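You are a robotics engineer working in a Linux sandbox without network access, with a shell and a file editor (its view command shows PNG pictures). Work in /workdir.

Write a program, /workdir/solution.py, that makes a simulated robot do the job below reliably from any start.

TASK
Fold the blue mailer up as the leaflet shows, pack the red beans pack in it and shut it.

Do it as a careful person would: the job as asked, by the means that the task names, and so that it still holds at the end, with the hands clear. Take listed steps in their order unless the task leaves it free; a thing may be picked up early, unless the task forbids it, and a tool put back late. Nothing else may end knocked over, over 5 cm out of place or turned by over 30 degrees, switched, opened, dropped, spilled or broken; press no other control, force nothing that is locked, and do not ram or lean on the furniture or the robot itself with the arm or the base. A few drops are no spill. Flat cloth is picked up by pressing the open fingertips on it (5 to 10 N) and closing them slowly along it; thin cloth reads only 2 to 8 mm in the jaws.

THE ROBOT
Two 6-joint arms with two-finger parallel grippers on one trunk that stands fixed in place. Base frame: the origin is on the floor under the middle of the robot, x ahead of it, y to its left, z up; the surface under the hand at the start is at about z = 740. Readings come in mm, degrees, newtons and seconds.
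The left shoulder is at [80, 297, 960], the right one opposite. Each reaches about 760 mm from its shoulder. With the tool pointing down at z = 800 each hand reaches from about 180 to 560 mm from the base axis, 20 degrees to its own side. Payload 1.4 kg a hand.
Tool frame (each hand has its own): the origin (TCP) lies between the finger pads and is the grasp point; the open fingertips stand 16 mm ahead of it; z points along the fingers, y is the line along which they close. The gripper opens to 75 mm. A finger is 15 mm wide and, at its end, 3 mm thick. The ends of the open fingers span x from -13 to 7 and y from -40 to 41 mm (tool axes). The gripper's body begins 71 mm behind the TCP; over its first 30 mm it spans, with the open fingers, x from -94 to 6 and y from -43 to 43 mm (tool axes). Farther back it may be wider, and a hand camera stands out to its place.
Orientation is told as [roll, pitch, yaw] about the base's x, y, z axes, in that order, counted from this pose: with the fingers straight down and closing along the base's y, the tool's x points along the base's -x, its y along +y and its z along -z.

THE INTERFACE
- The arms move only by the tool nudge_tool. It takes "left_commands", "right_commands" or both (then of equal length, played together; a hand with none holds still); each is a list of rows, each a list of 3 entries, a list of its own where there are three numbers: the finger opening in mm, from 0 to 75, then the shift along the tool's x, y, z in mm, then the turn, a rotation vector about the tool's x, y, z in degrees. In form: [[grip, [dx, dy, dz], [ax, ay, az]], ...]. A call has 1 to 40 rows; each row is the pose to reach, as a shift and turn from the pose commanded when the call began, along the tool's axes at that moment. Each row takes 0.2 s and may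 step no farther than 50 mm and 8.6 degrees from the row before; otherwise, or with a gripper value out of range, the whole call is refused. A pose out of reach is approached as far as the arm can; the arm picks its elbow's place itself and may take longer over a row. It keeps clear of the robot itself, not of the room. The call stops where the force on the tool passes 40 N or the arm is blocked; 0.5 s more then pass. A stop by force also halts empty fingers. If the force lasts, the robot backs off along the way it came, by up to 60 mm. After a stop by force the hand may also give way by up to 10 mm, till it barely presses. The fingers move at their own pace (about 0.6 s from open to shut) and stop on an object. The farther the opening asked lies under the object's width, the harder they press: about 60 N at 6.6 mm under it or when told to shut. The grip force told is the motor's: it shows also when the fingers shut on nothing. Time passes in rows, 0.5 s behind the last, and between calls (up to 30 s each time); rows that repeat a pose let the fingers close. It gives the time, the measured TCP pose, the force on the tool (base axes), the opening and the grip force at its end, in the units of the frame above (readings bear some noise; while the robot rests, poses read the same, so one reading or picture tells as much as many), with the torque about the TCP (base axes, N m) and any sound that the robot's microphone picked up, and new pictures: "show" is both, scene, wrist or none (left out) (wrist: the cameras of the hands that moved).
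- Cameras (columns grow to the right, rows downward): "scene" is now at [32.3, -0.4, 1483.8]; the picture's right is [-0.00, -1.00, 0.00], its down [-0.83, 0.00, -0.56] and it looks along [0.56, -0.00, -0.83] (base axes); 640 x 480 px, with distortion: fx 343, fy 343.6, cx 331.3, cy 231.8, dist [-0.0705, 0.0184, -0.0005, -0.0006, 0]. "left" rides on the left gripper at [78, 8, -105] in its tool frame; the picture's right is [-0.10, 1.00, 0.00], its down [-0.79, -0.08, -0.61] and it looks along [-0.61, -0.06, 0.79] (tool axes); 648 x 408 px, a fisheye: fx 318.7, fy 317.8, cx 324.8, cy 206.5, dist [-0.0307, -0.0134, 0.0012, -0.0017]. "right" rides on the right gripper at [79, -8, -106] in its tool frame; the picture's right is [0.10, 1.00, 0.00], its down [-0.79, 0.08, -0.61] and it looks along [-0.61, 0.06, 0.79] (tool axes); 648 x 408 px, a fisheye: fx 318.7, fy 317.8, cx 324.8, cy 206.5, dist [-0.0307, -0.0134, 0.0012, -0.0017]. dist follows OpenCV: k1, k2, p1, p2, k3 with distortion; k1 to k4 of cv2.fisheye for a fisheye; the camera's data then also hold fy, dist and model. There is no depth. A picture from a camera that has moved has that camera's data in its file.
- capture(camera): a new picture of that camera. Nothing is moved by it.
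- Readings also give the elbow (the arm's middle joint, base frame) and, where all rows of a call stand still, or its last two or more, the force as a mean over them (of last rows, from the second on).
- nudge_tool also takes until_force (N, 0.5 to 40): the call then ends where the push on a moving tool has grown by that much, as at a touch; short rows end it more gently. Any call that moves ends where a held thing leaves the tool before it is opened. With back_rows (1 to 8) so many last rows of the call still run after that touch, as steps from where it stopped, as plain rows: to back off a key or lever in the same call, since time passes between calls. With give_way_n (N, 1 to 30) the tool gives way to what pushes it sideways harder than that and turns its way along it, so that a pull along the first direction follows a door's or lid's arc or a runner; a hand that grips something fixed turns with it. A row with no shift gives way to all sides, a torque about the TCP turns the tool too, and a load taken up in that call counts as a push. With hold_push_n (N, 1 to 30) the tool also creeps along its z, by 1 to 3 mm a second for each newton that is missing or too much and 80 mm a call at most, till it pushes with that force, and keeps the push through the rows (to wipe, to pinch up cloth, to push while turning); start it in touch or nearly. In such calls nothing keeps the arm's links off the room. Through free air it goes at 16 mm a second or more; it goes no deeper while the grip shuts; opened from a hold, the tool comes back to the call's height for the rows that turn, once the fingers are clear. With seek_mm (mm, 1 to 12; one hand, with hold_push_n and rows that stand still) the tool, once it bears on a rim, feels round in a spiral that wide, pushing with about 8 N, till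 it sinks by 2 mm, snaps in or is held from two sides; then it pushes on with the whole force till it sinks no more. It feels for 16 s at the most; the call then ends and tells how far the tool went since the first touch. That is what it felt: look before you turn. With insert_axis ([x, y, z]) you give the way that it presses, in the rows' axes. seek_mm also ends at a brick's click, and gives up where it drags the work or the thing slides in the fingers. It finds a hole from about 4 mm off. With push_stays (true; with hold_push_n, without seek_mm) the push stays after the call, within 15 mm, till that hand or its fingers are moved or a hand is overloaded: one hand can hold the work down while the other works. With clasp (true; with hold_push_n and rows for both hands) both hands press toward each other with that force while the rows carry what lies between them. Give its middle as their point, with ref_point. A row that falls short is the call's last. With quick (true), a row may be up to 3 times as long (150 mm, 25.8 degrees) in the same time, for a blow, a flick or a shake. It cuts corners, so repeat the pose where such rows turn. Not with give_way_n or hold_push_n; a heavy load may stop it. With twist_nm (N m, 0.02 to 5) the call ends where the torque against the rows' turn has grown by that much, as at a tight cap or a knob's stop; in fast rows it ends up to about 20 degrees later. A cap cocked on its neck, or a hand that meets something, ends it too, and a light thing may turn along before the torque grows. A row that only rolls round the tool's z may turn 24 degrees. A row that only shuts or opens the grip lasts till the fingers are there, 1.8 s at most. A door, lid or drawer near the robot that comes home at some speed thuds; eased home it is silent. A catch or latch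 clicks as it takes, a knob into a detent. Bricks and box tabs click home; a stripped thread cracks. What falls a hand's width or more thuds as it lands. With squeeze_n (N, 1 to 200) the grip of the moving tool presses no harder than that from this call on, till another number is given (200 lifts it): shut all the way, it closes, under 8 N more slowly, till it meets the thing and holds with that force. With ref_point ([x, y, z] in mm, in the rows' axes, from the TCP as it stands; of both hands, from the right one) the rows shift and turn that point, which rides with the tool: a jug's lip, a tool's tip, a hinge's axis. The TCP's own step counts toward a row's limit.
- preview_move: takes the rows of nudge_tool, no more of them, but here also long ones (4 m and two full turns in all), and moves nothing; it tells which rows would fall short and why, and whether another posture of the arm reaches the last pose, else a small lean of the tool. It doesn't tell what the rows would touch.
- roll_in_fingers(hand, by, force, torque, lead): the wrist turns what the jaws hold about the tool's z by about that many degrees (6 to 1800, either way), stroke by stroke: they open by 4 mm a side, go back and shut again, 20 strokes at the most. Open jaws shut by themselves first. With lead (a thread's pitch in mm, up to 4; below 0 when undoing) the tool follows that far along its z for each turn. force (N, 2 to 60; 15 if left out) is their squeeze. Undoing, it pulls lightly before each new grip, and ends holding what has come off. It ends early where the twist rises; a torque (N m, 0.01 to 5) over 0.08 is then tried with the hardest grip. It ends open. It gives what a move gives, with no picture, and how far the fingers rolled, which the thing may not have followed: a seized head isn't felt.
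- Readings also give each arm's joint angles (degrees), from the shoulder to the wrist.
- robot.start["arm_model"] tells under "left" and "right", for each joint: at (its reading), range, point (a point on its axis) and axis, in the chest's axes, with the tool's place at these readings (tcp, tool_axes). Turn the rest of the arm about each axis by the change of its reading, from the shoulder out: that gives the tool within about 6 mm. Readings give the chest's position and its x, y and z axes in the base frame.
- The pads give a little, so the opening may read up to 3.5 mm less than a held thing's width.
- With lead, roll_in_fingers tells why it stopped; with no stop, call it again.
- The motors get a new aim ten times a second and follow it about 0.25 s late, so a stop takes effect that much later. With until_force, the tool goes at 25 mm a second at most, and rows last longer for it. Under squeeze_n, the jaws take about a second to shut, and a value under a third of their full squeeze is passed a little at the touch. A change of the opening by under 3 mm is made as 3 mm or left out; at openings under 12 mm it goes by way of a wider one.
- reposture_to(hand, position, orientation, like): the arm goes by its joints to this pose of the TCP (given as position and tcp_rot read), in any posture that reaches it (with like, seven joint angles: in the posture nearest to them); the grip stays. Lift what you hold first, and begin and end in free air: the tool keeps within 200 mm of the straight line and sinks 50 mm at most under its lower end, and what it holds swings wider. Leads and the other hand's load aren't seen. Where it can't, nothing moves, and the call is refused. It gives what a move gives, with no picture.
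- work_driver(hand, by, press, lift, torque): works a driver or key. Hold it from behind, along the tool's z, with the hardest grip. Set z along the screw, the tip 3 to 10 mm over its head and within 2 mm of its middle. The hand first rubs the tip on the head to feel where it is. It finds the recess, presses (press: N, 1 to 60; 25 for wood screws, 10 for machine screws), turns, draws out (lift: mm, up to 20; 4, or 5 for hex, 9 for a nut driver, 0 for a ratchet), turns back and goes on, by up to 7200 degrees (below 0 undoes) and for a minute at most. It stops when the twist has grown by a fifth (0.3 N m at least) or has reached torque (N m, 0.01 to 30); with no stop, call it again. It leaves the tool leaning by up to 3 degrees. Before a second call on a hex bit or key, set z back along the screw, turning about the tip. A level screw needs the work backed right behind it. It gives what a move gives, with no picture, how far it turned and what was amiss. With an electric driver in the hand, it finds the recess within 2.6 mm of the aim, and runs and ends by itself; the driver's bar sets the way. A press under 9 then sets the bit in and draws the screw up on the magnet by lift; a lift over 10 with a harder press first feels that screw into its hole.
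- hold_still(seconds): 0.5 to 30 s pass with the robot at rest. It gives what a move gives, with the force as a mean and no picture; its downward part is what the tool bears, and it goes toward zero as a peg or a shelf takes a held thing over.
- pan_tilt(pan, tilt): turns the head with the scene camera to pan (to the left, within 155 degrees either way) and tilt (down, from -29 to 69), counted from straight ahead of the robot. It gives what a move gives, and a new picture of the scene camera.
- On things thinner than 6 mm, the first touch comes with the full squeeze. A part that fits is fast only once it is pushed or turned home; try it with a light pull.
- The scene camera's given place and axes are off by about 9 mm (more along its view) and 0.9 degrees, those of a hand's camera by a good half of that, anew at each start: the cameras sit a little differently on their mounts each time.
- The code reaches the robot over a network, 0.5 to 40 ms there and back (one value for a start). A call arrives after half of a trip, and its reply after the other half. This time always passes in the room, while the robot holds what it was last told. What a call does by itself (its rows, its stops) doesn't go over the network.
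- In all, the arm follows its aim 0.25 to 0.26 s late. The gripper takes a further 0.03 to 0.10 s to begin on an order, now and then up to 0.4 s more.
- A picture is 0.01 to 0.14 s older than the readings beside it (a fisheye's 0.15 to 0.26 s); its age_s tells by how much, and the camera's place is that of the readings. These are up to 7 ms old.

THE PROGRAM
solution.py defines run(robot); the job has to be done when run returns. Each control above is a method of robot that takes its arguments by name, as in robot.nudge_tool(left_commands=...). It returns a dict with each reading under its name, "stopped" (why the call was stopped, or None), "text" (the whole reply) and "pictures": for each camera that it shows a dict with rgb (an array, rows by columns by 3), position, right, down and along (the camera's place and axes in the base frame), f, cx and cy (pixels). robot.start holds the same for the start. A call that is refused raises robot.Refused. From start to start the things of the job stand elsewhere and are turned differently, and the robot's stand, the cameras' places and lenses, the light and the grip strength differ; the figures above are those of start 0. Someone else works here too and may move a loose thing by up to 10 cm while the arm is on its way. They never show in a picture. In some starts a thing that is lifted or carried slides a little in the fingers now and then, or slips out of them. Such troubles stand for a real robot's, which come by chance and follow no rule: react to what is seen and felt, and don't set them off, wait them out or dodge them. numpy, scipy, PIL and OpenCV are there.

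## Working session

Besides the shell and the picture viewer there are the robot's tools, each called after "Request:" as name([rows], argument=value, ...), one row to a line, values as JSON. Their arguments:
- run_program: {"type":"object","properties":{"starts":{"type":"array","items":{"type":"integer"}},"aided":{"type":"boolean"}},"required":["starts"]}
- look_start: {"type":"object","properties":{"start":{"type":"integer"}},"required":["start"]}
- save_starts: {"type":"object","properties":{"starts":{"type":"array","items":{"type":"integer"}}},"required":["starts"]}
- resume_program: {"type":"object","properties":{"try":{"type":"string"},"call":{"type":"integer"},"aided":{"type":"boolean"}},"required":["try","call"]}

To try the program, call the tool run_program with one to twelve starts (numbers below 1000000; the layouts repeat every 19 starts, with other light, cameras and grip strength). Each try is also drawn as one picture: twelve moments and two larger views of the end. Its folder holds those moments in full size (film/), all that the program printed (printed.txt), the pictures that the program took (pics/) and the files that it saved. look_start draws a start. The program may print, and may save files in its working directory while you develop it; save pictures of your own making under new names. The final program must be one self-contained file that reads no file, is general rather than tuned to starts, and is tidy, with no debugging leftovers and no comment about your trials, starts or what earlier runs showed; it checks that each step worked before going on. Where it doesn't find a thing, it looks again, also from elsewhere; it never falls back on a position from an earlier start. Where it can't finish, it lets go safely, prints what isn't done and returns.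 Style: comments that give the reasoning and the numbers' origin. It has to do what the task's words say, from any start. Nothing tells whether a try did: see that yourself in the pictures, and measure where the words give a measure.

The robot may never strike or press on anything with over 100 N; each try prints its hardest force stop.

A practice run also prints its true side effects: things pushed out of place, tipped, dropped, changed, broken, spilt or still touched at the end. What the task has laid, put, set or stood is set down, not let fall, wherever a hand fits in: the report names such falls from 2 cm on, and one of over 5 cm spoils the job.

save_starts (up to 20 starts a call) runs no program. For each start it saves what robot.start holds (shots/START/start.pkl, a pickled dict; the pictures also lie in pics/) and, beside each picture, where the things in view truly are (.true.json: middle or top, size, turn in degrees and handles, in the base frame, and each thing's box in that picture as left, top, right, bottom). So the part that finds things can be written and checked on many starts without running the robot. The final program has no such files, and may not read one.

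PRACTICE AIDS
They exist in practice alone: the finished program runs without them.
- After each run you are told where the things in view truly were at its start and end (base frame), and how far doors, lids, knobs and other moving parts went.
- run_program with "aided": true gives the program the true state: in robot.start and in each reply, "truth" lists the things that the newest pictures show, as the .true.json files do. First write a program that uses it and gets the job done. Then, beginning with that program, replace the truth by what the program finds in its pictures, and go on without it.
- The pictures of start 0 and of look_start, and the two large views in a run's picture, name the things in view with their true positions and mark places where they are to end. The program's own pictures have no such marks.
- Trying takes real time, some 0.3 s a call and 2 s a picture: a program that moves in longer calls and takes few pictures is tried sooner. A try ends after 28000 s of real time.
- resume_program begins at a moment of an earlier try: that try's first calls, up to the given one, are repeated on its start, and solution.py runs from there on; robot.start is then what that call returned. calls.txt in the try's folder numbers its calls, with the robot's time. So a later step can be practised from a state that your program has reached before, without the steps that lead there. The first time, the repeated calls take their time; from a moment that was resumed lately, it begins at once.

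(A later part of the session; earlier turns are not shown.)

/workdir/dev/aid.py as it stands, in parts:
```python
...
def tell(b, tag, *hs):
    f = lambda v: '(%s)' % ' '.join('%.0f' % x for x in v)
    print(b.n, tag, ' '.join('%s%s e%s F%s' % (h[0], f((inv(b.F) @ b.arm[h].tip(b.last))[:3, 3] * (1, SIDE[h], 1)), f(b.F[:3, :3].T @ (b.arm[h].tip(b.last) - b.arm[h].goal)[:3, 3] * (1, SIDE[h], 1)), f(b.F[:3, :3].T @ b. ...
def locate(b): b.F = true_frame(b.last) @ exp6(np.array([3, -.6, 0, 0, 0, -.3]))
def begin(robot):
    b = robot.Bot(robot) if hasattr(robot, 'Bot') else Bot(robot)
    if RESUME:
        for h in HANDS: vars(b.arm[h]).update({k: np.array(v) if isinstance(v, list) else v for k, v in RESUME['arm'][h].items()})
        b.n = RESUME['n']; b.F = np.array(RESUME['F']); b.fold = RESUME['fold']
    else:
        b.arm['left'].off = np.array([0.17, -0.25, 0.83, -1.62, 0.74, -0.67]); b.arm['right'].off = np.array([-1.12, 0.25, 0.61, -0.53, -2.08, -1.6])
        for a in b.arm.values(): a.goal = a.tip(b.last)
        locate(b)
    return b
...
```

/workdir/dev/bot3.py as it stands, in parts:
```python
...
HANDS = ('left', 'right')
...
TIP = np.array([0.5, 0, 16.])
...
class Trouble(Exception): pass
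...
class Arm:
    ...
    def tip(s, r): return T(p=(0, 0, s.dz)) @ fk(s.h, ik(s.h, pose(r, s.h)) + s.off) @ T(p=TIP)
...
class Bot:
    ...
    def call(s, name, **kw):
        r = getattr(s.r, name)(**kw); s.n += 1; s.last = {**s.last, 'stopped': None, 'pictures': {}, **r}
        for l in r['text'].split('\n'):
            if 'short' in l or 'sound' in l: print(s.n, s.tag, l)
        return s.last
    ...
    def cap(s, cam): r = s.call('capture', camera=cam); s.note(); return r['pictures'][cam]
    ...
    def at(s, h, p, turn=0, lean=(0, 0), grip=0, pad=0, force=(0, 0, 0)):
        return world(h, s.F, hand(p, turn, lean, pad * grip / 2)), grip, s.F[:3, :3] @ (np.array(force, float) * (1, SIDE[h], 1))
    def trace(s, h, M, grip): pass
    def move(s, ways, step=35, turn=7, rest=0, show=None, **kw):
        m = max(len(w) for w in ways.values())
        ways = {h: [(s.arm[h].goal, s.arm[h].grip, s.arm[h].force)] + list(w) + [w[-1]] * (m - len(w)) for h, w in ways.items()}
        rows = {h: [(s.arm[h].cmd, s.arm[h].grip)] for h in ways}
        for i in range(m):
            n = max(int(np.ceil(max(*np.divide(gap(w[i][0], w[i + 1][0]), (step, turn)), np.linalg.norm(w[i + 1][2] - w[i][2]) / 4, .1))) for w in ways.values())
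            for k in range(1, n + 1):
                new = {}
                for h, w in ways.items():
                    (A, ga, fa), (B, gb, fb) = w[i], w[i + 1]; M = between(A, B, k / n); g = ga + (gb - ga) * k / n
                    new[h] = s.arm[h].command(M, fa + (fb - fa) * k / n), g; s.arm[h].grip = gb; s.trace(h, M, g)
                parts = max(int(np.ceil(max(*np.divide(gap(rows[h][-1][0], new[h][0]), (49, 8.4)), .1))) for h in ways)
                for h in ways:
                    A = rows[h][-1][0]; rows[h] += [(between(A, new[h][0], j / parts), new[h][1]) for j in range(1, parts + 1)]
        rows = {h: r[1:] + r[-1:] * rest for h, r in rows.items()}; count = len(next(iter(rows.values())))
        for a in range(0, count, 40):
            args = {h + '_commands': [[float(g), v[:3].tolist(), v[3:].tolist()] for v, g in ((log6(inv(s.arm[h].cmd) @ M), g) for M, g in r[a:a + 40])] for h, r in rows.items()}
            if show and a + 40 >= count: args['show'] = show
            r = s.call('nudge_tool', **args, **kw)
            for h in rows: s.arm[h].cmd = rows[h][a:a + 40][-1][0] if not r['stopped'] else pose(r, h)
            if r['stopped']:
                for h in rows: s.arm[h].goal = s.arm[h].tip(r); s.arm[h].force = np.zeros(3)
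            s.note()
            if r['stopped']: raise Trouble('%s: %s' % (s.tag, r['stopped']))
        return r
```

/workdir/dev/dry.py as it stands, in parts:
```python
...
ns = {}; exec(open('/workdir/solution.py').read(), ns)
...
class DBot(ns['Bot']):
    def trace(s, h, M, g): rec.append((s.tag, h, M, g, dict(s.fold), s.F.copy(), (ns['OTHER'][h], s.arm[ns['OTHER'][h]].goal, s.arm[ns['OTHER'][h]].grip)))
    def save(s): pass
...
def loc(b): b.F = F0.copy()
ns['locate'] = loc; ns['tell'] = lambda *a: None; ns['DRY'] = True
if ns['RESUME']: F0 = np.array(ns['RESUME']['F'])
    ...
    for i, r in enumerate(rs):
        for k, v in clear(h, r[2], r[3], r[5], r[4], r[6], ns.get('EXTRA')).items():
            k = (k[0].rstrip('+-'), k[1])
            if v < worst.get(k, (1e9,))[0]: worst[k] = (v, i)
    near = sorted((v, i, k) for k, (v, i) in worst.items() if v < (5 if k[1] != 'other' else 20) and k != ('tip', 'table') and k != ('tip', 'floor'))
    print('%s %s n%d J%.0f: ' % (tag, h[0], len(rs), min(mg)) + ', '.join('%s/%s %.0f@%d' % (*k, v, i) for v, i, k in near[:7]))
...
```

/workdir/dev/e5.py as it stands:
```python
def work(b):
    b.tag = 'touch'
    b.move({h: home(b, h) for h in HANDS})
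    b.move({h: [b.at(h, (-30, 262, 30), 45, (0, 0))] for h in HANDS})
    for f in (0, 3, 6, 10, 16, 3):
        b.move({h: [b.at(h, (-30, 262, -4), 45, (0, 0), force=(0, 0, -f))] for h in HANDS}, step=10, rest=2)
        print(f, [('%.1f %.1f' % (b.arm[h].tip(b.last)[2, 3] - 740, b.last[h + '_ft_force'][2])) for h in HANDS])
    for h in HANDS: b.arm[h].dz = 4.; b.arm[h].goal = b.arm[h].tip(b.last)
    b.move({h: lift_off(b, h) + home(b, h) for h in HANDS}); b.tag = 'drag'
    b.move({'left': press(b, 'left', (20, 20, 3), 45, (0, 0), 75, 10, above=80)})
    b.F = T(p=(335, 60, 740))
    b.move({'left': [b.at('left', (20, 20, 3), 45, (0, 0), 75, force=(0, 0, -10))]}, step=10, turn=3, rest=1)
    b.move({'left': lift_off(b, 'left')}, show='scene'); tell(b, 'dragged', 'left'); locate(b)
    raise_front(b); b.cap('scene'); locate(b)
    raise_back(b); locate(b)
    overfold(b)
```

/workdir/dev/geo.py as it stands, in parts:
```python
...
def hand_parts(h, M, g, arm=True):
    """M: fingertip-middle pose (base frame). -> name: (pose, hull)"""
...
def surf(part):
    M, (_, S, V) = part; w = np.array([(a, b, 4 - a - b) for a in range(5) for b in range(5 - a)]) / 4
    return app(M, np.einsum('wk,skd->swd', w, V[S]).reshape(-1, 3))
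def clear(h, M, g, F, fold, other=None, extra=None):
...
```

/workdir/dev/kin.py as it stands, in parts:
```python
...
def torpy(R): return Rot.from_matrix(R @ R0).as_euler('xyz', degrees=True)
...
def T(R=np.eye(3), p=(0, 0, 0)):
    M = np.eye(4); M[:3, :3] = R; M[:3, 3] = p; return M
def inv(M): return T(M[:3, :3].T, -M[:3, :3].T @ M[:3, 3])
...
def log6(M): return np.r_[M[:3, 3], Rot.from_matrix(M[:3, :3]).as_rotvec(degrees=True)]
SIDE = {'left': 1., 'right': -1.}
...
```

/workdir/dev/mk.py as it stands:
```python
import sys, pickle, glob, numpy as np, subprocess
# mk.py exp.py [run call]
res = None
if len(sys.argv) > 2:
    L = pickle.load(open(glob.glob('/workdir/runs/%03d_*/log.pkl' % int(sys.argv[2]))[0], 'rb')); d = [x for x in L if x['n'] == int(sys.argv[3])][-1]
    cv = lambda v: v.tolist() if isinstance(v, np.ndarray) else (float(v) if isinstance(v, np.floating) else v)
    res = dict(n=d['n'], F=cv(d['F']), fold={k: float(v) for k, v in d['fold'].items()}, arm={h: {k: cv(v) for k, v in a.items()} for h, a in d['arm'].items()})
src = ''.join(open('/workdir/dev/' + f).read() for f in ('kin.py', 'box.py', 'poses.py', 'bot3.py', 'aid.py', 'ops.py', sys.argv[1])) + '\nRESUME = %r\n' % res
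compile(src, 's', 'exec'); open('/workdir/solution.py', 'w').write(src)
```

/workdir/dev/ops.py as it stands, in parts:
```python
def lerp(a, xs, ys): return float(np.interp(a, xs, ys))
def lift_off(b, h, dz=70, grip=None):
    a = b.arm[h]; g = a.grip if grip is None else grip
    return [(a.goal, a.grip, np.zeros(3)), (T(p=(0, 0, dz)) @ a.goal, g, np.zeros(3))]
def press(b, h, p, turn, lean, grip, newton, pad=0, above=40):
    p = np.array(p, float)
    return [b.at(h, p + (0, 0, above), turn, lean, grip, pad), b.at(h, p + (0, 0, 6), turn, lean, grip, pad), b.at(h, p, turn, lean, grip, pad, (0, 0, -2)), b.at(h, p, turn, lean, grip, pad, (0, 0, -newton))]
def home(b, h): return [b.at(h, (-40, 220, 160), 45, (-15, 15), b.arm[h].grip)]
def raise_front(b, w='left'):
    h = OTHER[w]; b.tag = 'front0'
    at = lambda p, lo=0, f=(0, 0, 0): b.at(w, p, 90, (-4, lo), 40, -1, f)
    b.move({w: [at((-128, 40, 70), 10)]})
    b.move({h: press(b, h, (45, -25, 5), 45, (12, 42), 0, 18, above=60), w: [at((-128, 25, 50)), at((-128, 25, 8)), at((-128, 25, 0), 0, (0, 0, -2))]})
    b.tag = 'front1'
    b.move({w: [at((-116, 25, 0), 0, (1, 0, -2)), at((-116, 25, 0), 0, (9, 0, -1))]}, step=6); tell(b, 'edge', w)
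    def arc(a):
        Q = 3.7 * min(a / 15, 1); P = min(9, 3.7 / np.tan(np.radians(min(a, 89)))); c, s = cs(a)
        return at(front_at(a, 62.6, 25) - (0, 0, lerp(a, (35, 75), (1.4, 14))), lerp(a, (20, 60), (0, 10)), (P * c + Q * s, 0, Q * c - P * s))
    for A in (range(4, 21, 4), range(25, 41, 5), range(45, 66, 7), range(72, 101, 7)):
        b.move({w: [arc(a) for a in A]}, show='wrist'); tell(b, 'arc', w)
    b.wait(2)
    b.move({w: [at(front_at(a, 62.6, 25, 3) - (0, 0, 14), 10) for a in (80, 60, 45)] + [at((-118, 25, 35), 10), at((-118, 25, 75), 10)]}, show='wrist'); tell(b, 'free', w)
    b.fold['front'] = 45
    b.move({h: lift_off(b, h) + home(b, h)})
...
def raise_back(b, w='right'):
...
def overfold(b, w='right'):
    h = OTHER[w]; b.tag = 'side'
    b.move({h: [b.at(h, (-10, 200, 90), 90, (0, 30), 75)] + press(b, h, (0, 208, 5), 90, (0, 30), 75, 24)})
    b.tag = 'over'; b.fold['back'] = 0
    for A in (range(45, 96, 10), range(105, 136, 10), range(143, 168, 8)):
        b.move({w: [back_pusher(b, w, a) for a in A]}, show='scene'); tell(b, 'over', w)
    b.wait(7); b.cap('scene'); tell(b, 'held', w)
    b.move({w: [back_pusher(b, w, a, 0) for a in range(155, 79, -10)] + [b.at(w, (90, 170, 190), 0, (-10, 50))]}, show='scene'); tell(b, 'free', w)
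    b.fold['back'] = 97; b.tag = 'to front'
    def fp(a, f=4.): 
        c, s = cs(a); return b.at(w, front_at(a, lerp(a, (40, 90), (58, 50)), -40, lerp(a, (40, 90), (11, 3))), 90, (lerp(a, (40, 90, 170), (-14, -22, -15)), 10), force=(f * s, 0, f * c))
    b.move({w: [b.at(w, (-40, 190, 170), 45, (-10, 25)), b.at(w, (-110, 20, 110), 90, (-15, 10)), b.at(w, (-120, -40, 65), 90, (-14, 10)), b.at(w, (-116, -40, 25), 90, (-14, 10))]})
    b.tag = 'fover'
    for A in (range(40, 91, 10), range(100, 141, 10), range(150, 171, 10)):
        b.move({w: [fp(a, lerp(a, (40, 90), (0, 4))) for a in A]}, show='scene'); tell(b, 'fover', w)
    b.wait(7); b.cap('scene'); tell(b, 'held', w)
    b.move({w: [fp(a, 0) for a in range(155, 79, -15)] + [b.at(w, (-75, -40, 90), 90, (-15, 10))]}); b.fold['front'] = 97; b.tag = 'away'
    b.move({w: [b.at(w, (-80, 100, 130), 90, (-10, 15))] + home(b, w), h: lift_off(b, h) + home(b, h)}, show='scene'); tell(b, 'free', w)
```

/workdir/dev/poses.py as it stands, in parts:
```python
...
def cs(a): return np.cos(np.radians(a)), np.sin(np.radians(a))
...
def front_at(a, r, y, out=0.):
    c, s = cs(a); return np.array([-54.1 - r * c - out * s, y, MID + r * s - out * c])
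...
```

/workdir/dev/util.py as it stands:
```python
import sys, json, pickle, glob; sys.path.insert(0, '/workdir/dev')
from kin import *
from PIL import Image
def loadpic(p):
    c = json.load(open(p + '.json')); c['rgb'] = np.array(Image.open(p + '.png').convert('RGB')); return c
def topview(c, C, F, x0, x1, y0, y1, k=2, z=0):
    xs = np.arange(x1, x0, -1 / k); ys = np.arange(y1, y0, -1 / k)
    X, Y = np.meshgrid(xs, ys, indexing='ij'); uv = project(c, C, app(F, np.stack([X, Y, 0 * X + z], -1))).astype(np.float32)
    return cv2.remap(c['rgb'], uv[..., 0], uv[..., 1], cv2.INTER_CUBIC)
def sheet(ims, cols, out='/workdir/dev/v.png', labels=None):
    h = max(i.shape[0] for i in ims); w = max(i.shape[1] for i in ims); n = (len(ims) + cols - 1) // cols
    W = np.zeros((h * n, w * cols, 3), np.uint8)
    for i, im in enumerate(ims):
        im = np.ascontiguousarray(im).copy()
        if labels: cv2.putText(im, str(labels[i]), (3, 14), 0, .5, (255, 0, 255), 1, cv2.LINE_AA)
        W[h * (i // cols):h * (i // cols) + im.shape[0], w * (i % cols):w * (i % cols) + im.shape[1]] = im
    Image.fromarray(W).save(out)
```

Request:
run_program(starts=[18], aided=true)

```text
start 18: the program crashed; ended at 0 s after 0 calls; force stops 0; side effects: none; picture: runs/014_start18/film.png
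truly, at the start (base frame, mm): blue mailer middle [321.0, 96.0, 741.0], turned -74.0 degrees; red beans pack middle [412.0, -306.0, 758.0], turned -111.0 degrees; blue mailer inside top [325.0, 97.0, 743.0], turned -74.0 degrees; carrying knob middle [332.0, -491.0, 755.0], turned -90.0 degrees; blue mailer left outer wall middle [287.0, 221.0, 741.0], turned to -0.0 degrees (shut 90.0, open 0.0); toothpick cup middle [352.0, -571.0, 774.0], turned -90.0 degrees; blue mailer front wall middle [239.0, 73.0, 741.0], turned to 0.0 degrees (shut 90.0, open 0.0); blue mailer left front ear middle [209.0, 188.0, 741.0], turned to -0.0 degrees (shut 90.0, open 0.0); blue mailer back wall middle [404.0, 119.0, 741.0], turned to -0.0 degrees (shut 90.0, open 0.0); blue mailer left back ear middle [371.0, 233.0, 741.0], turned to 0.0 degrees (shut 90.0, open 0.0); blue mailer left wall top middle [277.0, 255.0, 741.0], turned to 0.0 degrees (shut 90.0, open 0.0); cayenne shaker middle [422.0, -501.0, 774.0], turned -90.0 degrees; blue mailer left inner wall middle [268.0, 288.0, 741.0], turned to 0.0 degrees (shut 90.0, open 0.0); blue mailer right outer wall middle [356.0, -29.0, 741.0], turned to -0.0 degrees (shut 90.0, open 0.0); blue mailer lid middle [485.0, 141.0, 741.0], turned to -0.0 degrees (shut 90.0, open 0.0); blue mailer left lid wing middle [455.0, 247.0, 741.0], turned to 0.0 degrees (shut 90.0, open 0.0)
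truly, at the end (base frame, mm): blue mailer middle [321.0, 96.0, 741.0], turned -74.0 degrees; red beans pack middle [412.0, -306.0, 758.0], turned -111.0 degrees; blue mailer inside top [325.0, 97.0, 743.0], turned -74.0 degrees; carrying knob middle [332.0, -491.0, 755.0], turned -90.0 degrees; blue mailer left outer wall middle [287.0, 221.0, 741.0], turned to -0.0 degrees (shut 90.0, open 0.0); toothpick cup middle [352.0, -571.0, 774.0], turned -90.0 degrees; blue mailer front wall middle [239.0, 73.0, 741.0], turned to 0.0 degrees (shut 90.0, open 0.0); blue mailer left front ear middle [209.0, 188.0, 741.0], turned to -0.0 degrees (shut 90.0, open 0.0); blue mailer back wall middle [404.0, 119.0, 741.0], turned to -0.0 degrees (shut 90.0, open 0.0); blue mailer left back ear middle [371.0, 233.0, 741.0], turned to 0.0 degrees (shut 90.0, open 0.0); blue mailer left wall top middle [277.0, 255.0, 741.0], turned to 0.0 degrees (shut 90.0, open 0.0); cayenne shaker middle [422.0, -501.0, 774.0], turned -90.0 degrees; blue mailer left inner wall middle [268.0, 288.0, 741.0], turned to 0.0 degrees (shut 90.0, open 0.0); blue mailer right outer wall middle [356.0, -29.0, 741.0], turned to -0.0 degrees (shut 90.0, open 0.0); blue mailer lid middle [485.0, 141.0, 741.0], turned to -0.0 degrees (shut 90.0, open 0.0); blue mailer left lid wing middle [455.0, 247.0, 741.0], turned to 0.0 degrees (shut 90.0, open 0.0)
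truly, parts that move: blue mailer left outer wall turns from 90 (shut) to 0 (open) degrees: -0 at the start, -0 to -0 on the way, -0 at the end; blue mailer front wall turns from 90 (shut) to 0 (open) degrees: 0 at the start, 0 to 0 on the way, 0 at the end; blue mailer left front ear turns from 90 (shut) to 0 (open) degrees: -0 at the start, -0 to -0 on the way, -0 at the end; blue mailer back wall turns from 90 (shut) to 0 (open) degrees: -0 at the start, -0 to -0 on the way, -0 at the end; blue mailer left back ear turns from 90 (shut) to 0 (open) degrees: 0 at the start, 0 to 0 on the way, 0 at the end; blue mailer left wall top turns from 90 (shut) to 0 (open) degrees: 0 at the start, 0 to 0 on the way, 0 at the end; blue mailer left inner wall turns from 90 (shut) to 0 (open) degrees: 0 at the start, 0 to 0 on the way, 0 at the end; blue mailer right outer wall turns from 90 (shut) to 0 (open) degrees: -0 at the start, -0 to -0 on the way, -0 at the end
Traceback (most recent call last):
  File "solution.py", line 203, in run
    b = begin(robot); t0 = time.time()
  File "solution.py", line 193, in begin
    b = robot.Bot(robot) if hasattr(robot, 'Bot') else Bot(robot)
        ~~~~~~~~~^^^^^^^
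TypeError: Robot.__getattr__.<locals>.call() takes 0 positional arguments but 1 was given
```

```bash
cd /workdir/dev; sed -i "s/b = robot.Bot(robot) if hasattr(robot, 'Bot') else Bot(robot)/b = Bot(robot)/" aid.py; sed -i "s/^ns\['locate'\] = loc;/ns['Bot'] = DBot; ns['locate'] = loc;/" dry.py; python3 mk.py e5.py && python3 dry.py 335 60 | grep -E "sim"
```

```text
sim time 100
```

Request:
run_program(starts=[18], aided=true)

```text
start 18: the program ran to its end; ended at 40 s after 25 calls; force stops 1, the hardest at 46 N; side effects: kit box front is still touched; picture: runs/015_start18/film.png
truly, at the start (base frame, mm): blue mailer middle [321.0, 96.0, 741.0], turned -74.0 degrees; red beans pack middle [412.0, -306.0, 758.0], turned -111.0 degrees; blue mailer inside top [325.0, 97.0, 743.0], turned -74.0 degrees; carrying knob middle [332.0, -491.0, 755.0], turned -90.0 degrees; blue mailer left outer wall middle [287.0, 221.0, 741.0], turned to -0.0 degrees (shut 90.0, open 0.0); toothpick cup middle [352.0, -571.0, 774.0], turned -90.0 degrees; blue mailer front wall middle [239.0, 73.0, 741.0], turned to 0.0 degrees (shut 90.0, open 0.0); blue mailer left front ear middle [209.0, 188.0, 741.0], turned to -0.0 degrees (shut 90.0, open 0.0); blue mailer back wall middle [404.0, 119.0, 741.0], turned to -0.0 degrees (shut 90.0, open 0.0); blue mailer left back ear middle [371.0, 233.0, 741.0], turned to 0.0 degrees (shut 90.0, open 0.0); blue mailer left wall top middle [277.0, 255.0, 741.0], turned to 0.0 degrees (shut 90.0, open 0.0); cayenne shaker middle [422.0, -501.0, 774.0], turned -90.0 degrees; blue mailer left inner wall middle [268.0, 288.0, 741.0], turned to 0.0 degrees (shut 90.0, open 0.0); blue mailer right outer wall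 middle [356.0, -29.0, 741.0], turned to -0.0 degrees (shut 90.0, open 0.0); blue mailer lid middle [485.0, 141.0, 741.0], turned to -0.0 degrees (shut 90.0, open 0.0); blue mailer left lid wing middle [455.0, 247.0, 741.0], turned to 0.0 degrees (shut 90.0, open 0.0)
truly, at the end (base frame, mm): blue mailer middle [321.0, 85.0, 742.0], turned -74.0 degrees; red beans pack middle [412.0, -306.0, 758.0], turned -111.0 degrees; blue mailer inside top [325.0, 87.0, 743.0], turned -74.0 degrees; blue mailer left front ear middle [207.0, 176.0, 742.0], turned to 0.0 degrees (shut 90.0, open 0.0); blue mailer front wall middle [239.0, 62.0, 741.0], turned to -0.0 degrees (shut 90.0, open 0.0); blue mailer left outer wall middle [285.0, 210.0, 742.0], turned to 0.0 degrees (shut 90.0, open 0.0); blue mailer left wall top middle [276.0, 244.0, 742.0], turned to 0.0 degrees (shut 90.0, open 0.0); blue mailer left inner wall middle [266.0, 277.0, 742.0], turned to -0.0 degrees (shut 90.0, open 0.0); blue mailer left back ear middle [369.0, 223.0, 742.0], turned to 0.0 degrees (shut 90.0, open 0.0); blue mailer back wall middle [403.0, 109.0, 742.0], turned to 0.0 degrees (shut 90.0, open 0.0); blue mailer right front ear middle [273.0, -52.0, 742.0], turned to 0.0 degrees (shut 90.0, open 0.0); blue mailer right outer wall middle [357.0, -40.0, 742.0], turned to -0.0 degrees (shut 90.0, open 0.0); blue mailer right inner wall middle [376.0, -106.0, 742.0], turned to 0.0 degrees (shut 90.0, open 0.0); blue mailer right wall top middle [366.0, -73.0, 742.0], turned to 0.0 degrees (shut 90.0, open 0.0); blue mailer left lid wing middle [454.0, 238.0, 742.0], turned to 0.0 degrees (shut 90.0, open 0.0); blue mailer lid middle [484.0, 132.0, 742.0], turned to -0.0 degrees (shut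 90.0, open 0.0)
truly, parts that move: blue mailer left outer wall turns from 90 (shut) to 0 (open) degrees: -0 at the start, -0 to -0 on the way, 0 at the end; blue mailer front wall turns from 90 (shut) to 0 (open) degrees: 0 at the start, 0 to 0 on the way, -0 at the end; blue mailer left front ear turns from 90 (shut) to 0 (open) degrees: -0 at the start, -0 to -0 on the way, 0 at the end; blue mailer back wall turns from 90 (shut) to 0 (open) degrees: -0 at the start, -0 to -0 on the way, 0 at the end; blue mailer left back ear turns from 90 (shut) to 0 (open) degrees: 0 at the start, 0 to 0 on the way, 0 at the end; blue mailer left wall top turns from 90 (shut) to 0 (open) degrees: 0 at the start, 0 to 0 on the way, 0 at the end; blue mailer left inner wall turns from 90 (shut) to 0 (open) degrees: 0 at the start, 0 to 0 on the way, -0 at the end; blue mailer right outer wall turns from 90 (shut) to 0 (open) degrees: -0 at the start, -0 to -0 on the way, -0 at the end
0 ['-2.2 5.9', '-3.1 3.8']
4 touch left hand out of reach, approached as far as the arm can: row 3 (row 3: the arm would meet the robot's body; short by 3.0 mm and 0.0 degrees)
3 ['-2.2 5.6', '-3.4 7.5']
6 ['-2.2 5.5', '-3.6 9.5']
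10 ['-2.2 6.6', '-4.2 12.4']
7 touch left hand out of reach, approached as far as the arm can: row 2 (row 2: the arm would meet the robot's body; short by 3.0 mm and 1.0 degrees)
16 ['-2.2 5.8', '-4.7 18.0']
3 ['-0.1 -1.0', '-3.7 7.3']
12 dragged l(20 25 70) e(0 5 -3) F(2 0 -2) | M(321 85 742)16 t0 
13 front0 left hand out of reach, approached as far as the arm can: row 5 (row 5: the arm would meet the robot's body; short by 4.0 mm and 1.0 degrees)
14 front0 left hand out of reach, approached as far as the arm can: row 10 (row 10: the arm would meet the robot's body; short by 19.0 mm and 0.0 degrees)
15 edge l(-49 21 34) e(47 -4 33) F(-1 3 2) | 
16 front1 left hand out of reach, approached as far as the arm can: row 3 (row 3: the arm would meet the other arm; short by 9.0 mm and 0.0 degrees)
16 arc l(-48 18 43) e(45 -7 20) F(-1 0 -1) | 
17 arc l(-55 21 57) e(27 -4 17) F(0 -3 -1) | 
18 arc l(-45 22 63) e(21 -3 16) F(1 -3 -0) | 
19 front1 left hand out of reach, approached as far as the arm can: row 3 (row 3: the arm would meet the other arm; short by 4.0 mm and 0.0 degrees)
19 arc l(-23 23 66) e(1 -2 15) F(-1 2 0) | 
21 front1 left hand out of reach, approached as far as the arm can: row 4 (row 4: the arm would meet the robot's body; short by 21.0 mm and 0.0 degrees)
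21 free l(-99 31 45) e(-1 6 -32) F(-0 2 1) | 
TROUBLE tip: stopped in row 8 (left hand): the force on the tool passed its limit at 46 N (the readings are from after the stop); the commanded pose is now the measured one
25 end l(-41 63 20) e(0 0 0) F(-0 1 3) r(-26 223 194) e(14 3 34) F(-0 -0 -0) | 
real 56
```

```bash
cd /workdir/dev; cat > e6.py <<'E'
import re
def probe(b, h, poses, g):
    rows = [[float(g), v[:3].tolist(), v[3:].tolist()] for v in (log6(inv(b.arm[h].cmd) @ M @ T(p=-TIP)) for M in poses)]
    r = b.r.preview_move(**{h + '_commands': rows}); return r['text']
def work(b):
    out = []; b.F = T(p=(0, 0, 740))
    for a in b.arm.values(): a.off = np.zeros(6); a.goal = a.tip(b.last)
    b.move({'left': [b.at('left', (330, 200, 140), 45, (-15, 15), 40)], 'right': [b.at('right', (330, 380, 140), 45, (-15, 15), 0)]})
    for y in (85, 300):
        for turn, lean in ((90, (0, 0)), (90, (-20, 10)), (0, (0, 0)), (0, (-25, 30)), (45, (0, 0))):
            for z in (0, 50, 110):
                for g in ((0, 40, 75) if turn == 90 and y == 85 and z == 0 else (40,)):
                    P = [b.at('left', (x, y, z), turn, lean, g)[0] for x in range(330, 139, -5)]
                    out.append(('body', P, g, None, probe(b, 'left', P, g)))
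    print(out[0][-1][:1500])
    for hp in (((380, -85, 30), 45, (12, 42)), ((340, -15, 30), 90, (-10, 28)), ((340, -15, 30), 0, (0, 0))):
        b.move({'right': [b.at('right', *hp)]})
        for turn, lean in ((90, (0, 0)), (0, (-30, 0)), (0, (0, 30)), (45, (0, 25)), (90, (0, 30))):
            for x in (280, 340, 400):
                P = [b.at('left', (x, y, 40), turn, lean, 40)[0] for y in range(300, -5, -8)]
                out.append(('arm', P, 40, ('right', b.arm['right'].tip(b.last), 0), probe(b, 'left', P, 40)))
    pickle.dump(out, open('probe.pkl', 'wb'))
    # does reposture_to take a small move, and how long does it last?
    b.move({'right': [b.at('right', (330, 200, 140), 45, (-15, 15), 0)]}); t = b.last['clock']
    M = b.arm['right'].cmd @ T(p=(0, 0, -5)); print('cmd', M[:3, 3], torpy(M[:3, :3]), b.last['right_position'])
    r = b.call('reposture_to', hand='right', position=M[:3, 3].tolist(), orientation=torpy(M[:3, :3]).tolist()); print(r['text'][:300], r['clock'] - t, r['right_position'], r['right_tcp_rot'])
E
python3 mk.py e6.py
```

```text
(no output)
```

Request:
run_program(starts=[18], aided=true)

```text
start 18: the program ran to its end; ended at 15 s after 85 calls; force stops 0; side effects: none; picture: runs/016_start18/film.png
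truly, at the start (base frame, mm): blue mailer middle [321.0, 96.0, 741.0], turned -74.0 degrees; red beans pack middle [412.0, -306.0, 758.0], turned -111.0 degrees; blue mailer inside top [325.0, 97.0, 743.0], turned -74.0 degrees; carrying knob middle [332.0, -491.0, 755.0], turned -90.0 degrees; blue mailer left outer wall middle [287.0, 221.0, 741.0], turned to -0.0 degrees (shut 90.0, open 0.0); toothpick cup middle [352.0, -571.0, 774.0], turned -90.0 degrees; blue mailer front wall middle [239.0, 73.0, 741.0], turned to 0.0 degrees (shut 90.0, open 0.0); blue mailer left front ear middle [209.0, 188.0, 741.0], turned to -0.0 degrees (shut 90.0, open 0.0); blue mailer back wall middle [404.0, 119.0, 741.0], turned to -0.0 degrees (shut 90.0, open 0.0); blue mailer left back ear middle [371.0, 233.0, 741.0], turned to 0.0 degrees (shut 90.0, open 0.0); blue mailer left wall top middle [277.0, 255.0, 741.0], turned to 0.0 degrees (shut 90.0, open 0.0); cayenne shaker middle [422.0, -501.0, 774.0], turned -90.0 degrees; blue mailer left inner wall middle [268.0, 288.0, 741.0], turned to 0.0 degrees (shut 90.0, open 0.0); blue mailer right outer wall middle [356.0, -29.0, 741.0], turned to -0.0 degrees (shut 90.0, open 0.0); blue mailer lid middle [485.0, 141.0, 741.0], turned to -0.0 degrees (shut 90.0, open 0.0); blue mailer left lid wing middle [455.0, 247.0, 741.0], turned to 0.0 degrees (shut 90.0, open 0.0)
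truly, at the end (base frame, mm): blue mailer middle [321.0, 96.0, 741.0], turned -74.0 degrees; red beans pack middle [412.0, -306.0, 758.0], turned -111.0 degrees; blue mailer inside top [325.0, 97.0, 743.0], turned -74.0 degrees; blue mailer left outer wall middle [287.0, 221.0, 741.0], turned to -0.0 degrees (shut 90.0, open 0.0); blue mailer left back ear middle [371.0, 233.0, 741.0], turned to 0.0 degrees (shut 90.0, open 0.0); blue mailer left wall top middle [277.0, 255.0, 741.0], turned to 0.0 degrees (shut 90.0, open 0.0); blue mailer left inner wall middle [268.0, 288.0, 741.0], turned to 0.0 degrees (shut 90.0, open 0.0); blue mailer left front ear middle [209.0, 188.0, 741.0], turned to -0.0 degrees (shut 90.0, open 0.0); blue mailer back wall middle [404.0, 119.0, 741.0], turned to -0.0 degrees (shut 90.0, open 0.0); blue mailer right inner wall middle [375.0, -96.0, 741.0], turned to 0.0 degrees (shut 90.0, open 0.0); blue mailer left lid wing middle [455.0, 247.0, 741.0], turned to 0.0 degrees (shut 90.0, open 0.0); blue mailer right wall top middle [366.0, -63.0, 741.0], turned to 0.0 degrees (shut 90.0, open 0.0); blue mailer front wall middle [239.0, 73.0, 741.0], turned to 0.0 degrees (shut 90.0, open 0.0); blue mailer right front ear middle [272.0, -41.0, 741.0], turned to -0.0 degrees (shut 90.0, open 0.0); blue mailer lid middle [485.0, 141.0, 741.0], turned to -0.0 degrees (shut 90.0, open 0.0); blue mailer right outer wall middle [356.0, -29.0, 741.0], turned to -0.0 degrees (shut 90.0, open 0.0)
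truly, parts that move: blue mailer left outer wall turns from 90 (shut) to 0 (open) degrees: -0 at the start, -0 to -0 on the way, -0 at the end; blue mailer front wall turns from 90 (shut) to 0 (open) degrees: 0 at the start, 0 to 0 on the way, 0 at the end; blue mailer left front ear turns from 90 (shut) to 0 (open) degrees: -0 at the start, -0 to -0 on the way, -0 at the end; blue mailer back wall turns from 90 (shut) to 0 (open) degrees: -0 at the start, -0 to -0 on the way, -0 at the end; blue mailer left back ear turns from 90 (shut) to 0 (open) degrees: 0 at the start, 0 to 0 on the way, 0 at the end; blue mailer left wall top turns from 90 (shut) to 0 (open) degrees: 0 at the start, 0 to 0 on the way, 0 at the end; blue mailer left inner wall turns from 90 (shut) to 0 (open) degrees: 0 at the start, 0 to 0 on the way, 0 at the end; blue mailer right outer wall turns from 90 (shut) to 0 (open) degrees: -0 at the start, -0 to -0 on the way, -0 at the end
left hand would fall short: row 26, 27, 28, 29, 30, 31, 32, 33, 34, 35, 36, 37, 38, 39 (row 26: the arm would meet the robot's body; short by 6.0 mm and 0.0 degrees; no clear posture reaches the last pose from here)
cmd [ 321.  -206.5  899.8] [  0.4 -21.1  45.1] [325.9, -202.4, 894.9]
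clock: 14.9
left_position: [324.6, 203.7, 895.2]
left_tcp_rot: [0.0, -21.4, -45.0]
left_ft_force: [1.9, -1.1, 1.0]
left_ft_torque: [0.03, 0.03, -0.01]
left_opening: 40.1
left_finger_force: 0.1
left_joint angles: [18.2, -3.8, 0.0, 127.8, 36.6, 80.6, -25.2]
left_elbow: [63.2, 298.9, 1222.9]
right_posi 0.7000000000000011 [321.6, -206.0, 897.3] [0.0, -20.8, 45.0]
real 32
```

```bash
cd /workdir/dev; cat > t.py <<'E'
from geo import *
import re
O=pickle.load(open('/workdir/runs/016_start18/probe.pkl','rb'))
F=T(p=(2000,0,740))
for kind,P,g,other,text in O:
    m=re.search(r'\(row (\d+): ([^;]*); short by ([\d.]+) mm and ([\d.]+)',text)
    if not m: print(kind,'free',P[-1][:3,3]); continue
    i=int(m[1])-1; d=(P[0][:3,3]-P[1][:3,3]); d/=np.linalg.norm(d); M=T(p=d*float(m[3]))@P[i]
    c=clear('left',M,g,F,{},other); key='beam' if kind=='body' else 'other'
    best=sorted((round(v),k[0]) for k,v in c.items() if k[1]==key)[:3]
    print(kind,g,M[:3,3].round().astype(int),torpy(M[:3,:3]).round().astype(int),m[2][-10:],m[3],best)
E
python3 t.py
```

```text
body 0 [211  85 740] [  0   0 -90] bot's body 6.0 [(16, 'plate'), (31, 'motor'), (36, 'base-')]
body 40 [211  85 740] [  0   0 -90] bot's body 6.0 [(16, 'base-'), (16, 'plate'), (24, 'fing-')]
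body 75 [211  85 740] [  0   0 -90] bot's body 6.0 [(-2, 'base-'), (6, 'fing-'), (16, 'plate')]
body 40 [209  85 790] [  0   0 -90] bot's body 4.0 [(14, 'base-'), (18, 'plate'), (22, 'fing-')]
body 40 [188  85 850] [  0   0 -90] bot's body 8.0 [(13, 'tip-'), (24, 'fing-'), (52, 'base-')]
body 0 [242  85 740] [ 20 -10 -92] bot's body 7.0 [(11, 'plate'), (18, 'motor'), (21, 'cam')]
body 40 [242  85 740] [ 20 -10 -92] bot's body 7.0 [(11, 'plate'), (18, 'motor'), (20, 'base-')]
body 75 [242  85 740] [ 20 -10 -92] bot's body 7.0 [(4, 'base-'), (11, 'plate'), (18, 'motor')]
body 40 [235  85 790] [ 20 -10 -92] bot's body 5.0 [(12, 'plate'), (13, 'base-'), (30, 'cam')]
body 40 [195  85 850] [ 20 -10 -92] bot's body 5.0 [(12, 'fing-'), (12, 'tip-'), (35, 'base-')]
body 40 [170  85 740] [0 0 0] bot's body 5.0 [(13, 'cam'), (14, 'base+'), (14, 'base-')]
body 40 [170  85 790] [0 0 0] bot's body 5.0 [(14, 'base+'), (14, 'base-'), (14, 'fing+')]
body 40 [170  85 850] [0 0 0] bot's body 5.0 [(14, 'tip+'), (14, 'tip-'), (24, 'fing+')]
body 40 [312  85 740] [-32 -24   7] bot's body 7.0 [(8, 'cam'), (30, 'stalk'), (72, 'j5')]
body 40 [312  85 790] [-32 -24   7] bot's body 7.0 [(13, 'cam'), (30, 'stalk'), (90, 'j5')]
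body 40 [178  85 850] [-32 -24   7] bot's body 3.0 [(12, 'fing+'), (16, 'tip+'), (17, 'tip-')]
body 40 [200  85 740] [  0   0 -45] bot's body 5.0 [(13, 'cam'), (14, 'base-'), (14, 'plate')]
body 40 [199  85 790] [  0   0 -45] bot's body 4.0 [(13, 'base-'), (18, 'plate'), (19, 'fing-')]
body 40 [185  85 850] [  0   0 -45] bot's body 5.0 [(14, 'tip-'), (24, 'fing-'), (45, 'fing+')]
body 40 [210 300 740] [  0   0 -90] bot's body 5.0 [(15, 'base-'), (15, 'plate'), (23, 'fing-')]
body 40 [208 300 790] [  0   0 -90] bot's body 3.0 [(13, 'base-'), (18, 'plate'), (21, 'fing-')]
body 40 [188 300 850] [  0   0 -90] bot's body 8.0 [(13, 'tip-'), (24, 'fing-'), (52, 'base-')]
body 40 [247 300 740] [ 20 -10 -92]  shoulder) 7.0 [(16, 'plate'), (23, 'motor'), (25, 'base-')]
body 40 [235 300 790] [ 20 -10 -92] bot's body 5.0 [(12, 'plate'), (13, 'base-'), (30, 'cam')]
body 40 [200 300 850] [ 20 -10 -92] bot's body 5.0 [(16, 'fing-'), (16, 'tip-'), (35, 'base-')]
body 40 [206 300 740] [0 0 0] bot's body 6.0 [(13, 'cam'), (25, 'stalk'), (50, 'base+')]
body 40 [221 300 790] [0 0 0] bot's body 6.0 [(63, 'cam'), (66, 'base+'), (66, 'base-')]
body 40 [225 300 850] [0 0 0] bot's body 5.0 [(70, 'base+'), (70, 'base-'), (70, 'fing+')]
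body 40 [312 300 740] [-32 -24   7] bot's body 7.0 [(8, 'cam'), (30, 'stalk'), (81, 'j5')]
body 40 [312 300 790] [-32 -24   7] bot's body 7.0 [(13, 'cam'), (30, 'stalk'), (96, 'j5')]
body 40 [204 300 850] [-32 -24   7] bot's body 4.0 [(28, 'base+'), (30, 'fing+'), (34, 'fing-')]
body 40 [200 300 740] [  0   0 -45] bot's body 5.0 [(13, 'cam'), (14, 'base-'), (14, 'plate')]
body 40 [199 300 790] [  0   0 -45] bot's body 4.0 [(13, 'base-'), (18, 'plate'), (19, 'fing-')]
body 40 [185 300 850] [  0   0 -45] bot's body 5.0 [(14, 'tip-'), (24, 'fing-'), (45, 'fing+')]
arm free [280.  -4. 780.]
arm 40 [340 140 780] [  0   0 -90]  other arm 8.0 [(-2, 'base+'), (-2, 'plate'), (11, 'fing+')]
arm 40 [400 157 780] [  0   0 -90]  other arm 9.0 [(-12, 'plate'), (-10, 'base+'), (-1, 'fing+')]
arm 40 [280 325 780] [  0 -30   0] bot's body 25.0 [(170, 'plate'), (171, 'base-'), (182, 'fing-')]
arm free [340.  -4. 780.]
arm 40 [400  97 780] [  0 -30   0]  other arm 5.0 [(-11, 'plate'), (-10, 'base-'), (-5, 'fing-')]
arm free [280.  -4. 780.]
arm 40 [340  11 780] [-30   0   0]  other arm 7.0 [(-14, 'plate'), (-11, 'base+'), (-11, 'motor')]
arm 40 [400  33 780] [-30   0   0]  other arm 5.0 [(-25, 'motor'), (-14, 'plate'), (-12, 'base-')]
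arm 40 [280  15 780] [-18 -17 -42]  other arm 11.0 [(0, 'plate'), (7, 'base+'), (14, 'base-')]
arm 40 [340  53 780] [-18 -17 -42]  other arm 9.0 [(-13, 'plate'), (-6, 'base+'), (-4, 'fing+')]
arm 40 [400  84 780] [-18 -17 -42]  other arm 8.0 [(-14, 'plate'), (-11, 'base+'), (-10, 'motor')]
arm free [280.  -4. 780.]
arm 40 [340  42 780] [  0 -30 -90]  other arm 6.0 [(-5, 'base+'), (-3, 'fing+'), (-3, 'plate')]
arm 40 [400  73 780] [  0 -30 -90]  other arm 5.0 [(-11, 'plate'), (-10, 'base+'), (-6, 'fing+')]
arm 40 [280 170 780] [  0   0 -90]  other arm 6.0 [(4, 'plate'), (6, 'base+'), (16, 'j5')]
arm 40 [340 143 780] [  0   0 -90]  other arm 3.0 [(-14, 'plate'), (-6, 'base-'), (5, 'motor')]
arm 40 [400  96 780] [  0   0 -90]  other arm 4.0 [(-12, 'plate'), (4, 'base-'), (6, 'motor')]
arm 40 [280 325 780] [  0 -30   0] bot's body 25.0 [(202, 'fing-'), (210, 'base-'), (210, 'plate')]
arm 40 [340 127 780] [  0 -30   0]  other arm 3.0 [(11, 'j5'), (12, 'plate'), (13, 'base-')]
arm 40 [400  91 780] [  0 -30   0]  other arm 7.0 [(-3, 'plate'), (7, 'j5'), (7, 'motor')]
arm 40 [280  19 780] [-30   0   0]  other arm 7.0 [(-14, 'plate'), (-9, 'base-'), (-8, 'motor')]
arm free [340.  -4. 780.]
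arm free [400.  -4. 780.]
arm 40 [280  70 780] [-18 -17 -42]  other arm 10.0 [(-14, 'plate'), (-11, 'base-'), (2, 'fing-')]
arm 40 [340  30 780] [-18 -17 -42]  other arm 10.0 [(-19, 'motor'), (-13, 'plate'), (-11, 'base-')]
arm free [400.  -4. 780.]
arm 40 [280  71 780] [  0 -30 -90]  other arm 11.0 [(-13, 'plate'), (-11, 'base+'), (-3, 'fing+')]
arm 40 [340  45 780] [  0 -30 -90]  other arm 9.0 [(-14, 'plate'), (-9, 'base-'), (-9, 'motor')]
arm 40 [400   7 780] [  0 -30 -90]  other arm 3.0 [(-10, 'base-'), (-10, 'plate'), (3, 'fing-')]
arm 40 [280 151 780] [  0   0 -90]  other arm 11.0 [(8, 'base+'), (8, 'plate'), (15, 'fing+')]
arm 40 [340 192 780] [  0   0 -90]  other arm 4.0 [(10, 'j5'), (22, 'fing+'), (22, 'fing-')]
arm 40 [400 192 780] [  0   0 -90]  other arm 4.0 [(13, 'j5'), (14, 'fore'), (22, 'fing+')]
arm 40 [280 325 780] [  0 -30   0] bot's body 25.0 [(147, 'fing-'), (167, 'tip-'), (189, 'base-')]
arm 40 [340 107 780] [  0 -30   0]  other arm 7.0 [(2, 'base-'), (2, 'plate'), (8, 'fing-')]
arm 40 [400 145 780] [  0 -30   0]  other arm 5.0 [(8, 'j5'), (9, 'plate'), (31, 'base-')]
arm 40 [280  40 780] [-30   0   0]  other arm 4.0 [(-13, 'plate'), (-6, 'base-'), (-4, 'fing-')]
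arm 40 [340  65 780] [-30   0   0]  other arm 5.0 [(-2, 'base-'), (4, 'fing-'), (4, 'plate')]
arm 40 [400  45 780] [-30   0   0]  other arm 9.0 [(-11, 'plate'), (-4, 'base-'), (-3, 'fing-')]
arm 40 [280  82 780] [-18 -17 -42]  other arm 6.0 [(1, 'base-'), (1, 'plate'), (2, 'base+')]
arm 40 [340 111 780] [-18 -17 -42]  other arm 11.0 [(-3, 'base-'), (6, 'fing-'), (8, 'plate')]
arm 40 [400  99 780] [-18 -17 -42]  other arm 7.0 [(-8, 'base-'), (3, 'fing-'), (7, 'plate')]
arm 40 [280  45 780] [  0 -30 -90]  other arm 9.0 [(-12, 'plate'), (-1, 'base-'), (-1, 'motor')]
arm 40 [340  94 780] [  0 -30 -90]  other arm 10.0 [(-1, 'base+'), (2, 'fing+'), (5, 'plate')]
arm 40 [400 101 780] [  0 -30 -90]  other arm 9.0 [(-4, 'base+'), (-2, 'base-'), (2, 'plate')]
```

```bash
cd /workdir/dev
python3 - <<'E'
s=open('bot3.py').read()
s=s.replace("""            if r['stopped']: raise Trouble('%s: %s' % (s.tag, r['stopped']))
""","""            if r['stopped']: raise Trouble('%s: %s' % (s.tag, r['stopped']))
            if 'short by' in r['text']: raise Trouble('%s: short' % s.tag)
""")
s=s.replace("s.arm[h].grip = gb; s.trace(h, M, g)","s.arm[h].grip = gb; s.trace(h, M, g, new[h][0])").replace("def trace(s, h, M, grip)","def trace(s, h, M, grip, cmd)")
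open('bot3.py','w').write(s)
s=open('dry.py').read()
s=s.replace("def trace(s, h, M, g): rec.append((s.tag, h, M, g, dict(s.fold), s.F.copy(), (ns['OTHER'][h], s.arm[ns['OTHER'][h]].goal, s.arm[ns['OTHER'][h]].grip)))",
"def trace(s, h, M, g, cmd): rec.append((s.tag, h, M, g, dict(s.fold), s.F.copy(), (ns['OTHER'][h], s.arm[ns['OTHER'][h]].goal, s.arm[ns['OTHER'][h]].grip), cmd @ T(p=(.5, 0, 16))))")
s=s.replace("""        for k, v in clear(h, r[2], r[3], r[5], r[4], r[6], ns.get('EXTRA')).items():
""","""        c = clear(h, r[2], r[3], r[5], r[4], r[6], ns.get('EXTRA'))
        for k, p in hand_parts(h, r[7], r[3]).items():
            S = surf(p); c[k, 'beam'] = min(c[k, 'beam'], np.max([S[:, 0] - 150, 787 - S[:, 2], S[:, 2] - 850], 0).min(), np.maximum(np.hypot(S[:, 0] - 60, S[:, 1] - 300 * SIDE[h]) - 58, S[:, 2] - 1010).min())
        for k, v in c.items():
""").replace("(5 if k[1] != 'other' else 20)","(5 if k[1] not in ('other', 'beam') else 20)")
open('dry.py','w').write(s)
s=open('aid.py').read()
s=s.replace("        for a in b.arm.values(): a.goal = a.tip(b.last)","        b.arm['left'].dz = 1.6; b.arm['right'].dz = 2.7\n        for a in b.arm.values(): a.goal = a.tip(b.last)")
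open('aid.py','w').write(s)
s=open('ops.py').read()
s=s.replace("b.at(w, p, 90, (-4, lo), 40, -1, f)","b.at(w, p, 90, (-4.5, lo), 60, -1, f)")
s=s.replace("""    b.move({w: [at((-128, 40, 70), 10)]})""","""    b.move({w: [at((-110, 60, 90), 10), at((-126, 30, 70), 10)]})""").replace("at((-128, 25, 50)), at((-128, 25, 8)), at((-128, 25, 0), 0, (0, 0, -2))","at((-126, 25, 50)), at((-125, 25, 8)), at((-124, 25, 0), 0, (0, 0, -2))")
a=s.index("    def fp(a, f=4.)"); e=s.index("    b.tag = 'fover'")
s=s[:a]+"""    def fp(a, f=4.):
        c, s = cs(a); p = front_at(a, 62.6, -40, 1) - (0, 0, 14) if a < 75 else front_at(a, 49, -40, 2)
        return b.at(w, p, 90, (lerp(a, (40, 90, 170), (0, -12, -15)), 10), lerp(a, (90, 120), (30, 0)), -1, (f * s, 0, f * c))
    b.move({w: [b.at(w, (-40, 190, 170), 45, (-10, 25)), b.at(w, (-105, 20, 110), 90, (-5, 10), 30, -1), b.at(w, (-118, -40, 65), 90, (0, 10), 30, -1), b.at(w, (-116, -40, 22), 90, (0, 10), 30, -1)]})
"""+s[e:]
s=s.replace("b.at(w, (-75, -40, 90), 90, (-15, 10))","b.at(w, (-75, -40, 90), 90, (-10, 10))")
open('ops.py','w').write(s)
E
cat > e5.py <<'E'
def work(b):
    b.tag = 'drag'
    b.move({h: home(b, h) for h in HANDS})
    b.move({'left': press(b, 'left', (20, 20, 3), 45, (0, 0), 75, 10, above=80)})
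    b.F = T(p=(338, 60, 740))
    b.move({'left': [b.at('left', (20, 20, 3), 45, (0, 0), 75, force=(0, 0, -10))]}, step=10, turn=3, rest=1)
    b.move({'left': lift_off(b, 'left')}, show='scene'); tell(b, 'dragged', 'left'); locate(b)
    raise_front(b); b.cap('scene'); locate(b)
    raise_back(b); locate(b)
    overfold(b)
E
python3 mk.py e5.py && python3 dry.py 338 60
```

```text
real 0
sim time 89
drag l n29 J13: tip/back 1@20
drag r n10 J11: 
front0 l n24 J39: tip/front 2@19
front0 r n15 J48: tip/back 4@10
front1 l n28 J43: tip/front -2@1, fing/other 4@21, tip/other 5@21, base/other 10@21
front1 r n16 J47: tip/back 4@0
tip l n12 J21: fing/front -8@9, tip/front -4@8, base/front -1@10, base/beam 19@11
under r n14 J36: 
lift r n14 J39: tip/tuck -4@6, fing/tuck -1@6, cam/wingR 2@12
lift l n7 J24: fing/front -8@0, tip/front -5@5, base/front -1@0
unrock l n10 J32: tip/front -4@0, fing/front -2@4
side l n15 J23: tip/innerL -0@8
over r n28 J39: 
to front r n20 J41: tip/front -2@19
fover r n22 J42: tip/front -2@1
away r n20 J46: 
away l n20 J23: tip/innerL -0@0
```

```bash
cd /workdir/dev; python3 - <<'E'
s=open('ops.py').read()
s=s.replace("at = lambda p, lo=0, f=(0, 0, 0): b.at(w, p, 90, (-4.5, lo), 60, -1, f)","at = lambda p, lo=0, f=(0, 0, 0), g=60: b.at(w, p, 90, (-4.5, lo), g, -1, f)")
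s=s.replace("(P * c + Q * s, 0, Q * c - P * s))","(P * c + Q * s, 0, Q * c - P * s), lerp(a, (65, 100), (60, 20)))")
s=s.replace("- (0, 0, 14), 10) for a in (80, 60, 45)] + [at((-118, 25, 35), 10), at((-118, 25, 75), 10)]","- (0, 0, 14), 10, g=20) for a in (80, 60, 45)] + [at((-112, 25, 35), 10, g=20), at((-108, 25, 75), 10, g=20)]")
open('ops.py','w').write(s)
E
python3 mk.py e5.py && python3 dry.py 338 60 | grep front1
```

```text
front1 l n28 J41: tip/front -2@1
front1 r n16 J47: tip/back 4@0
```

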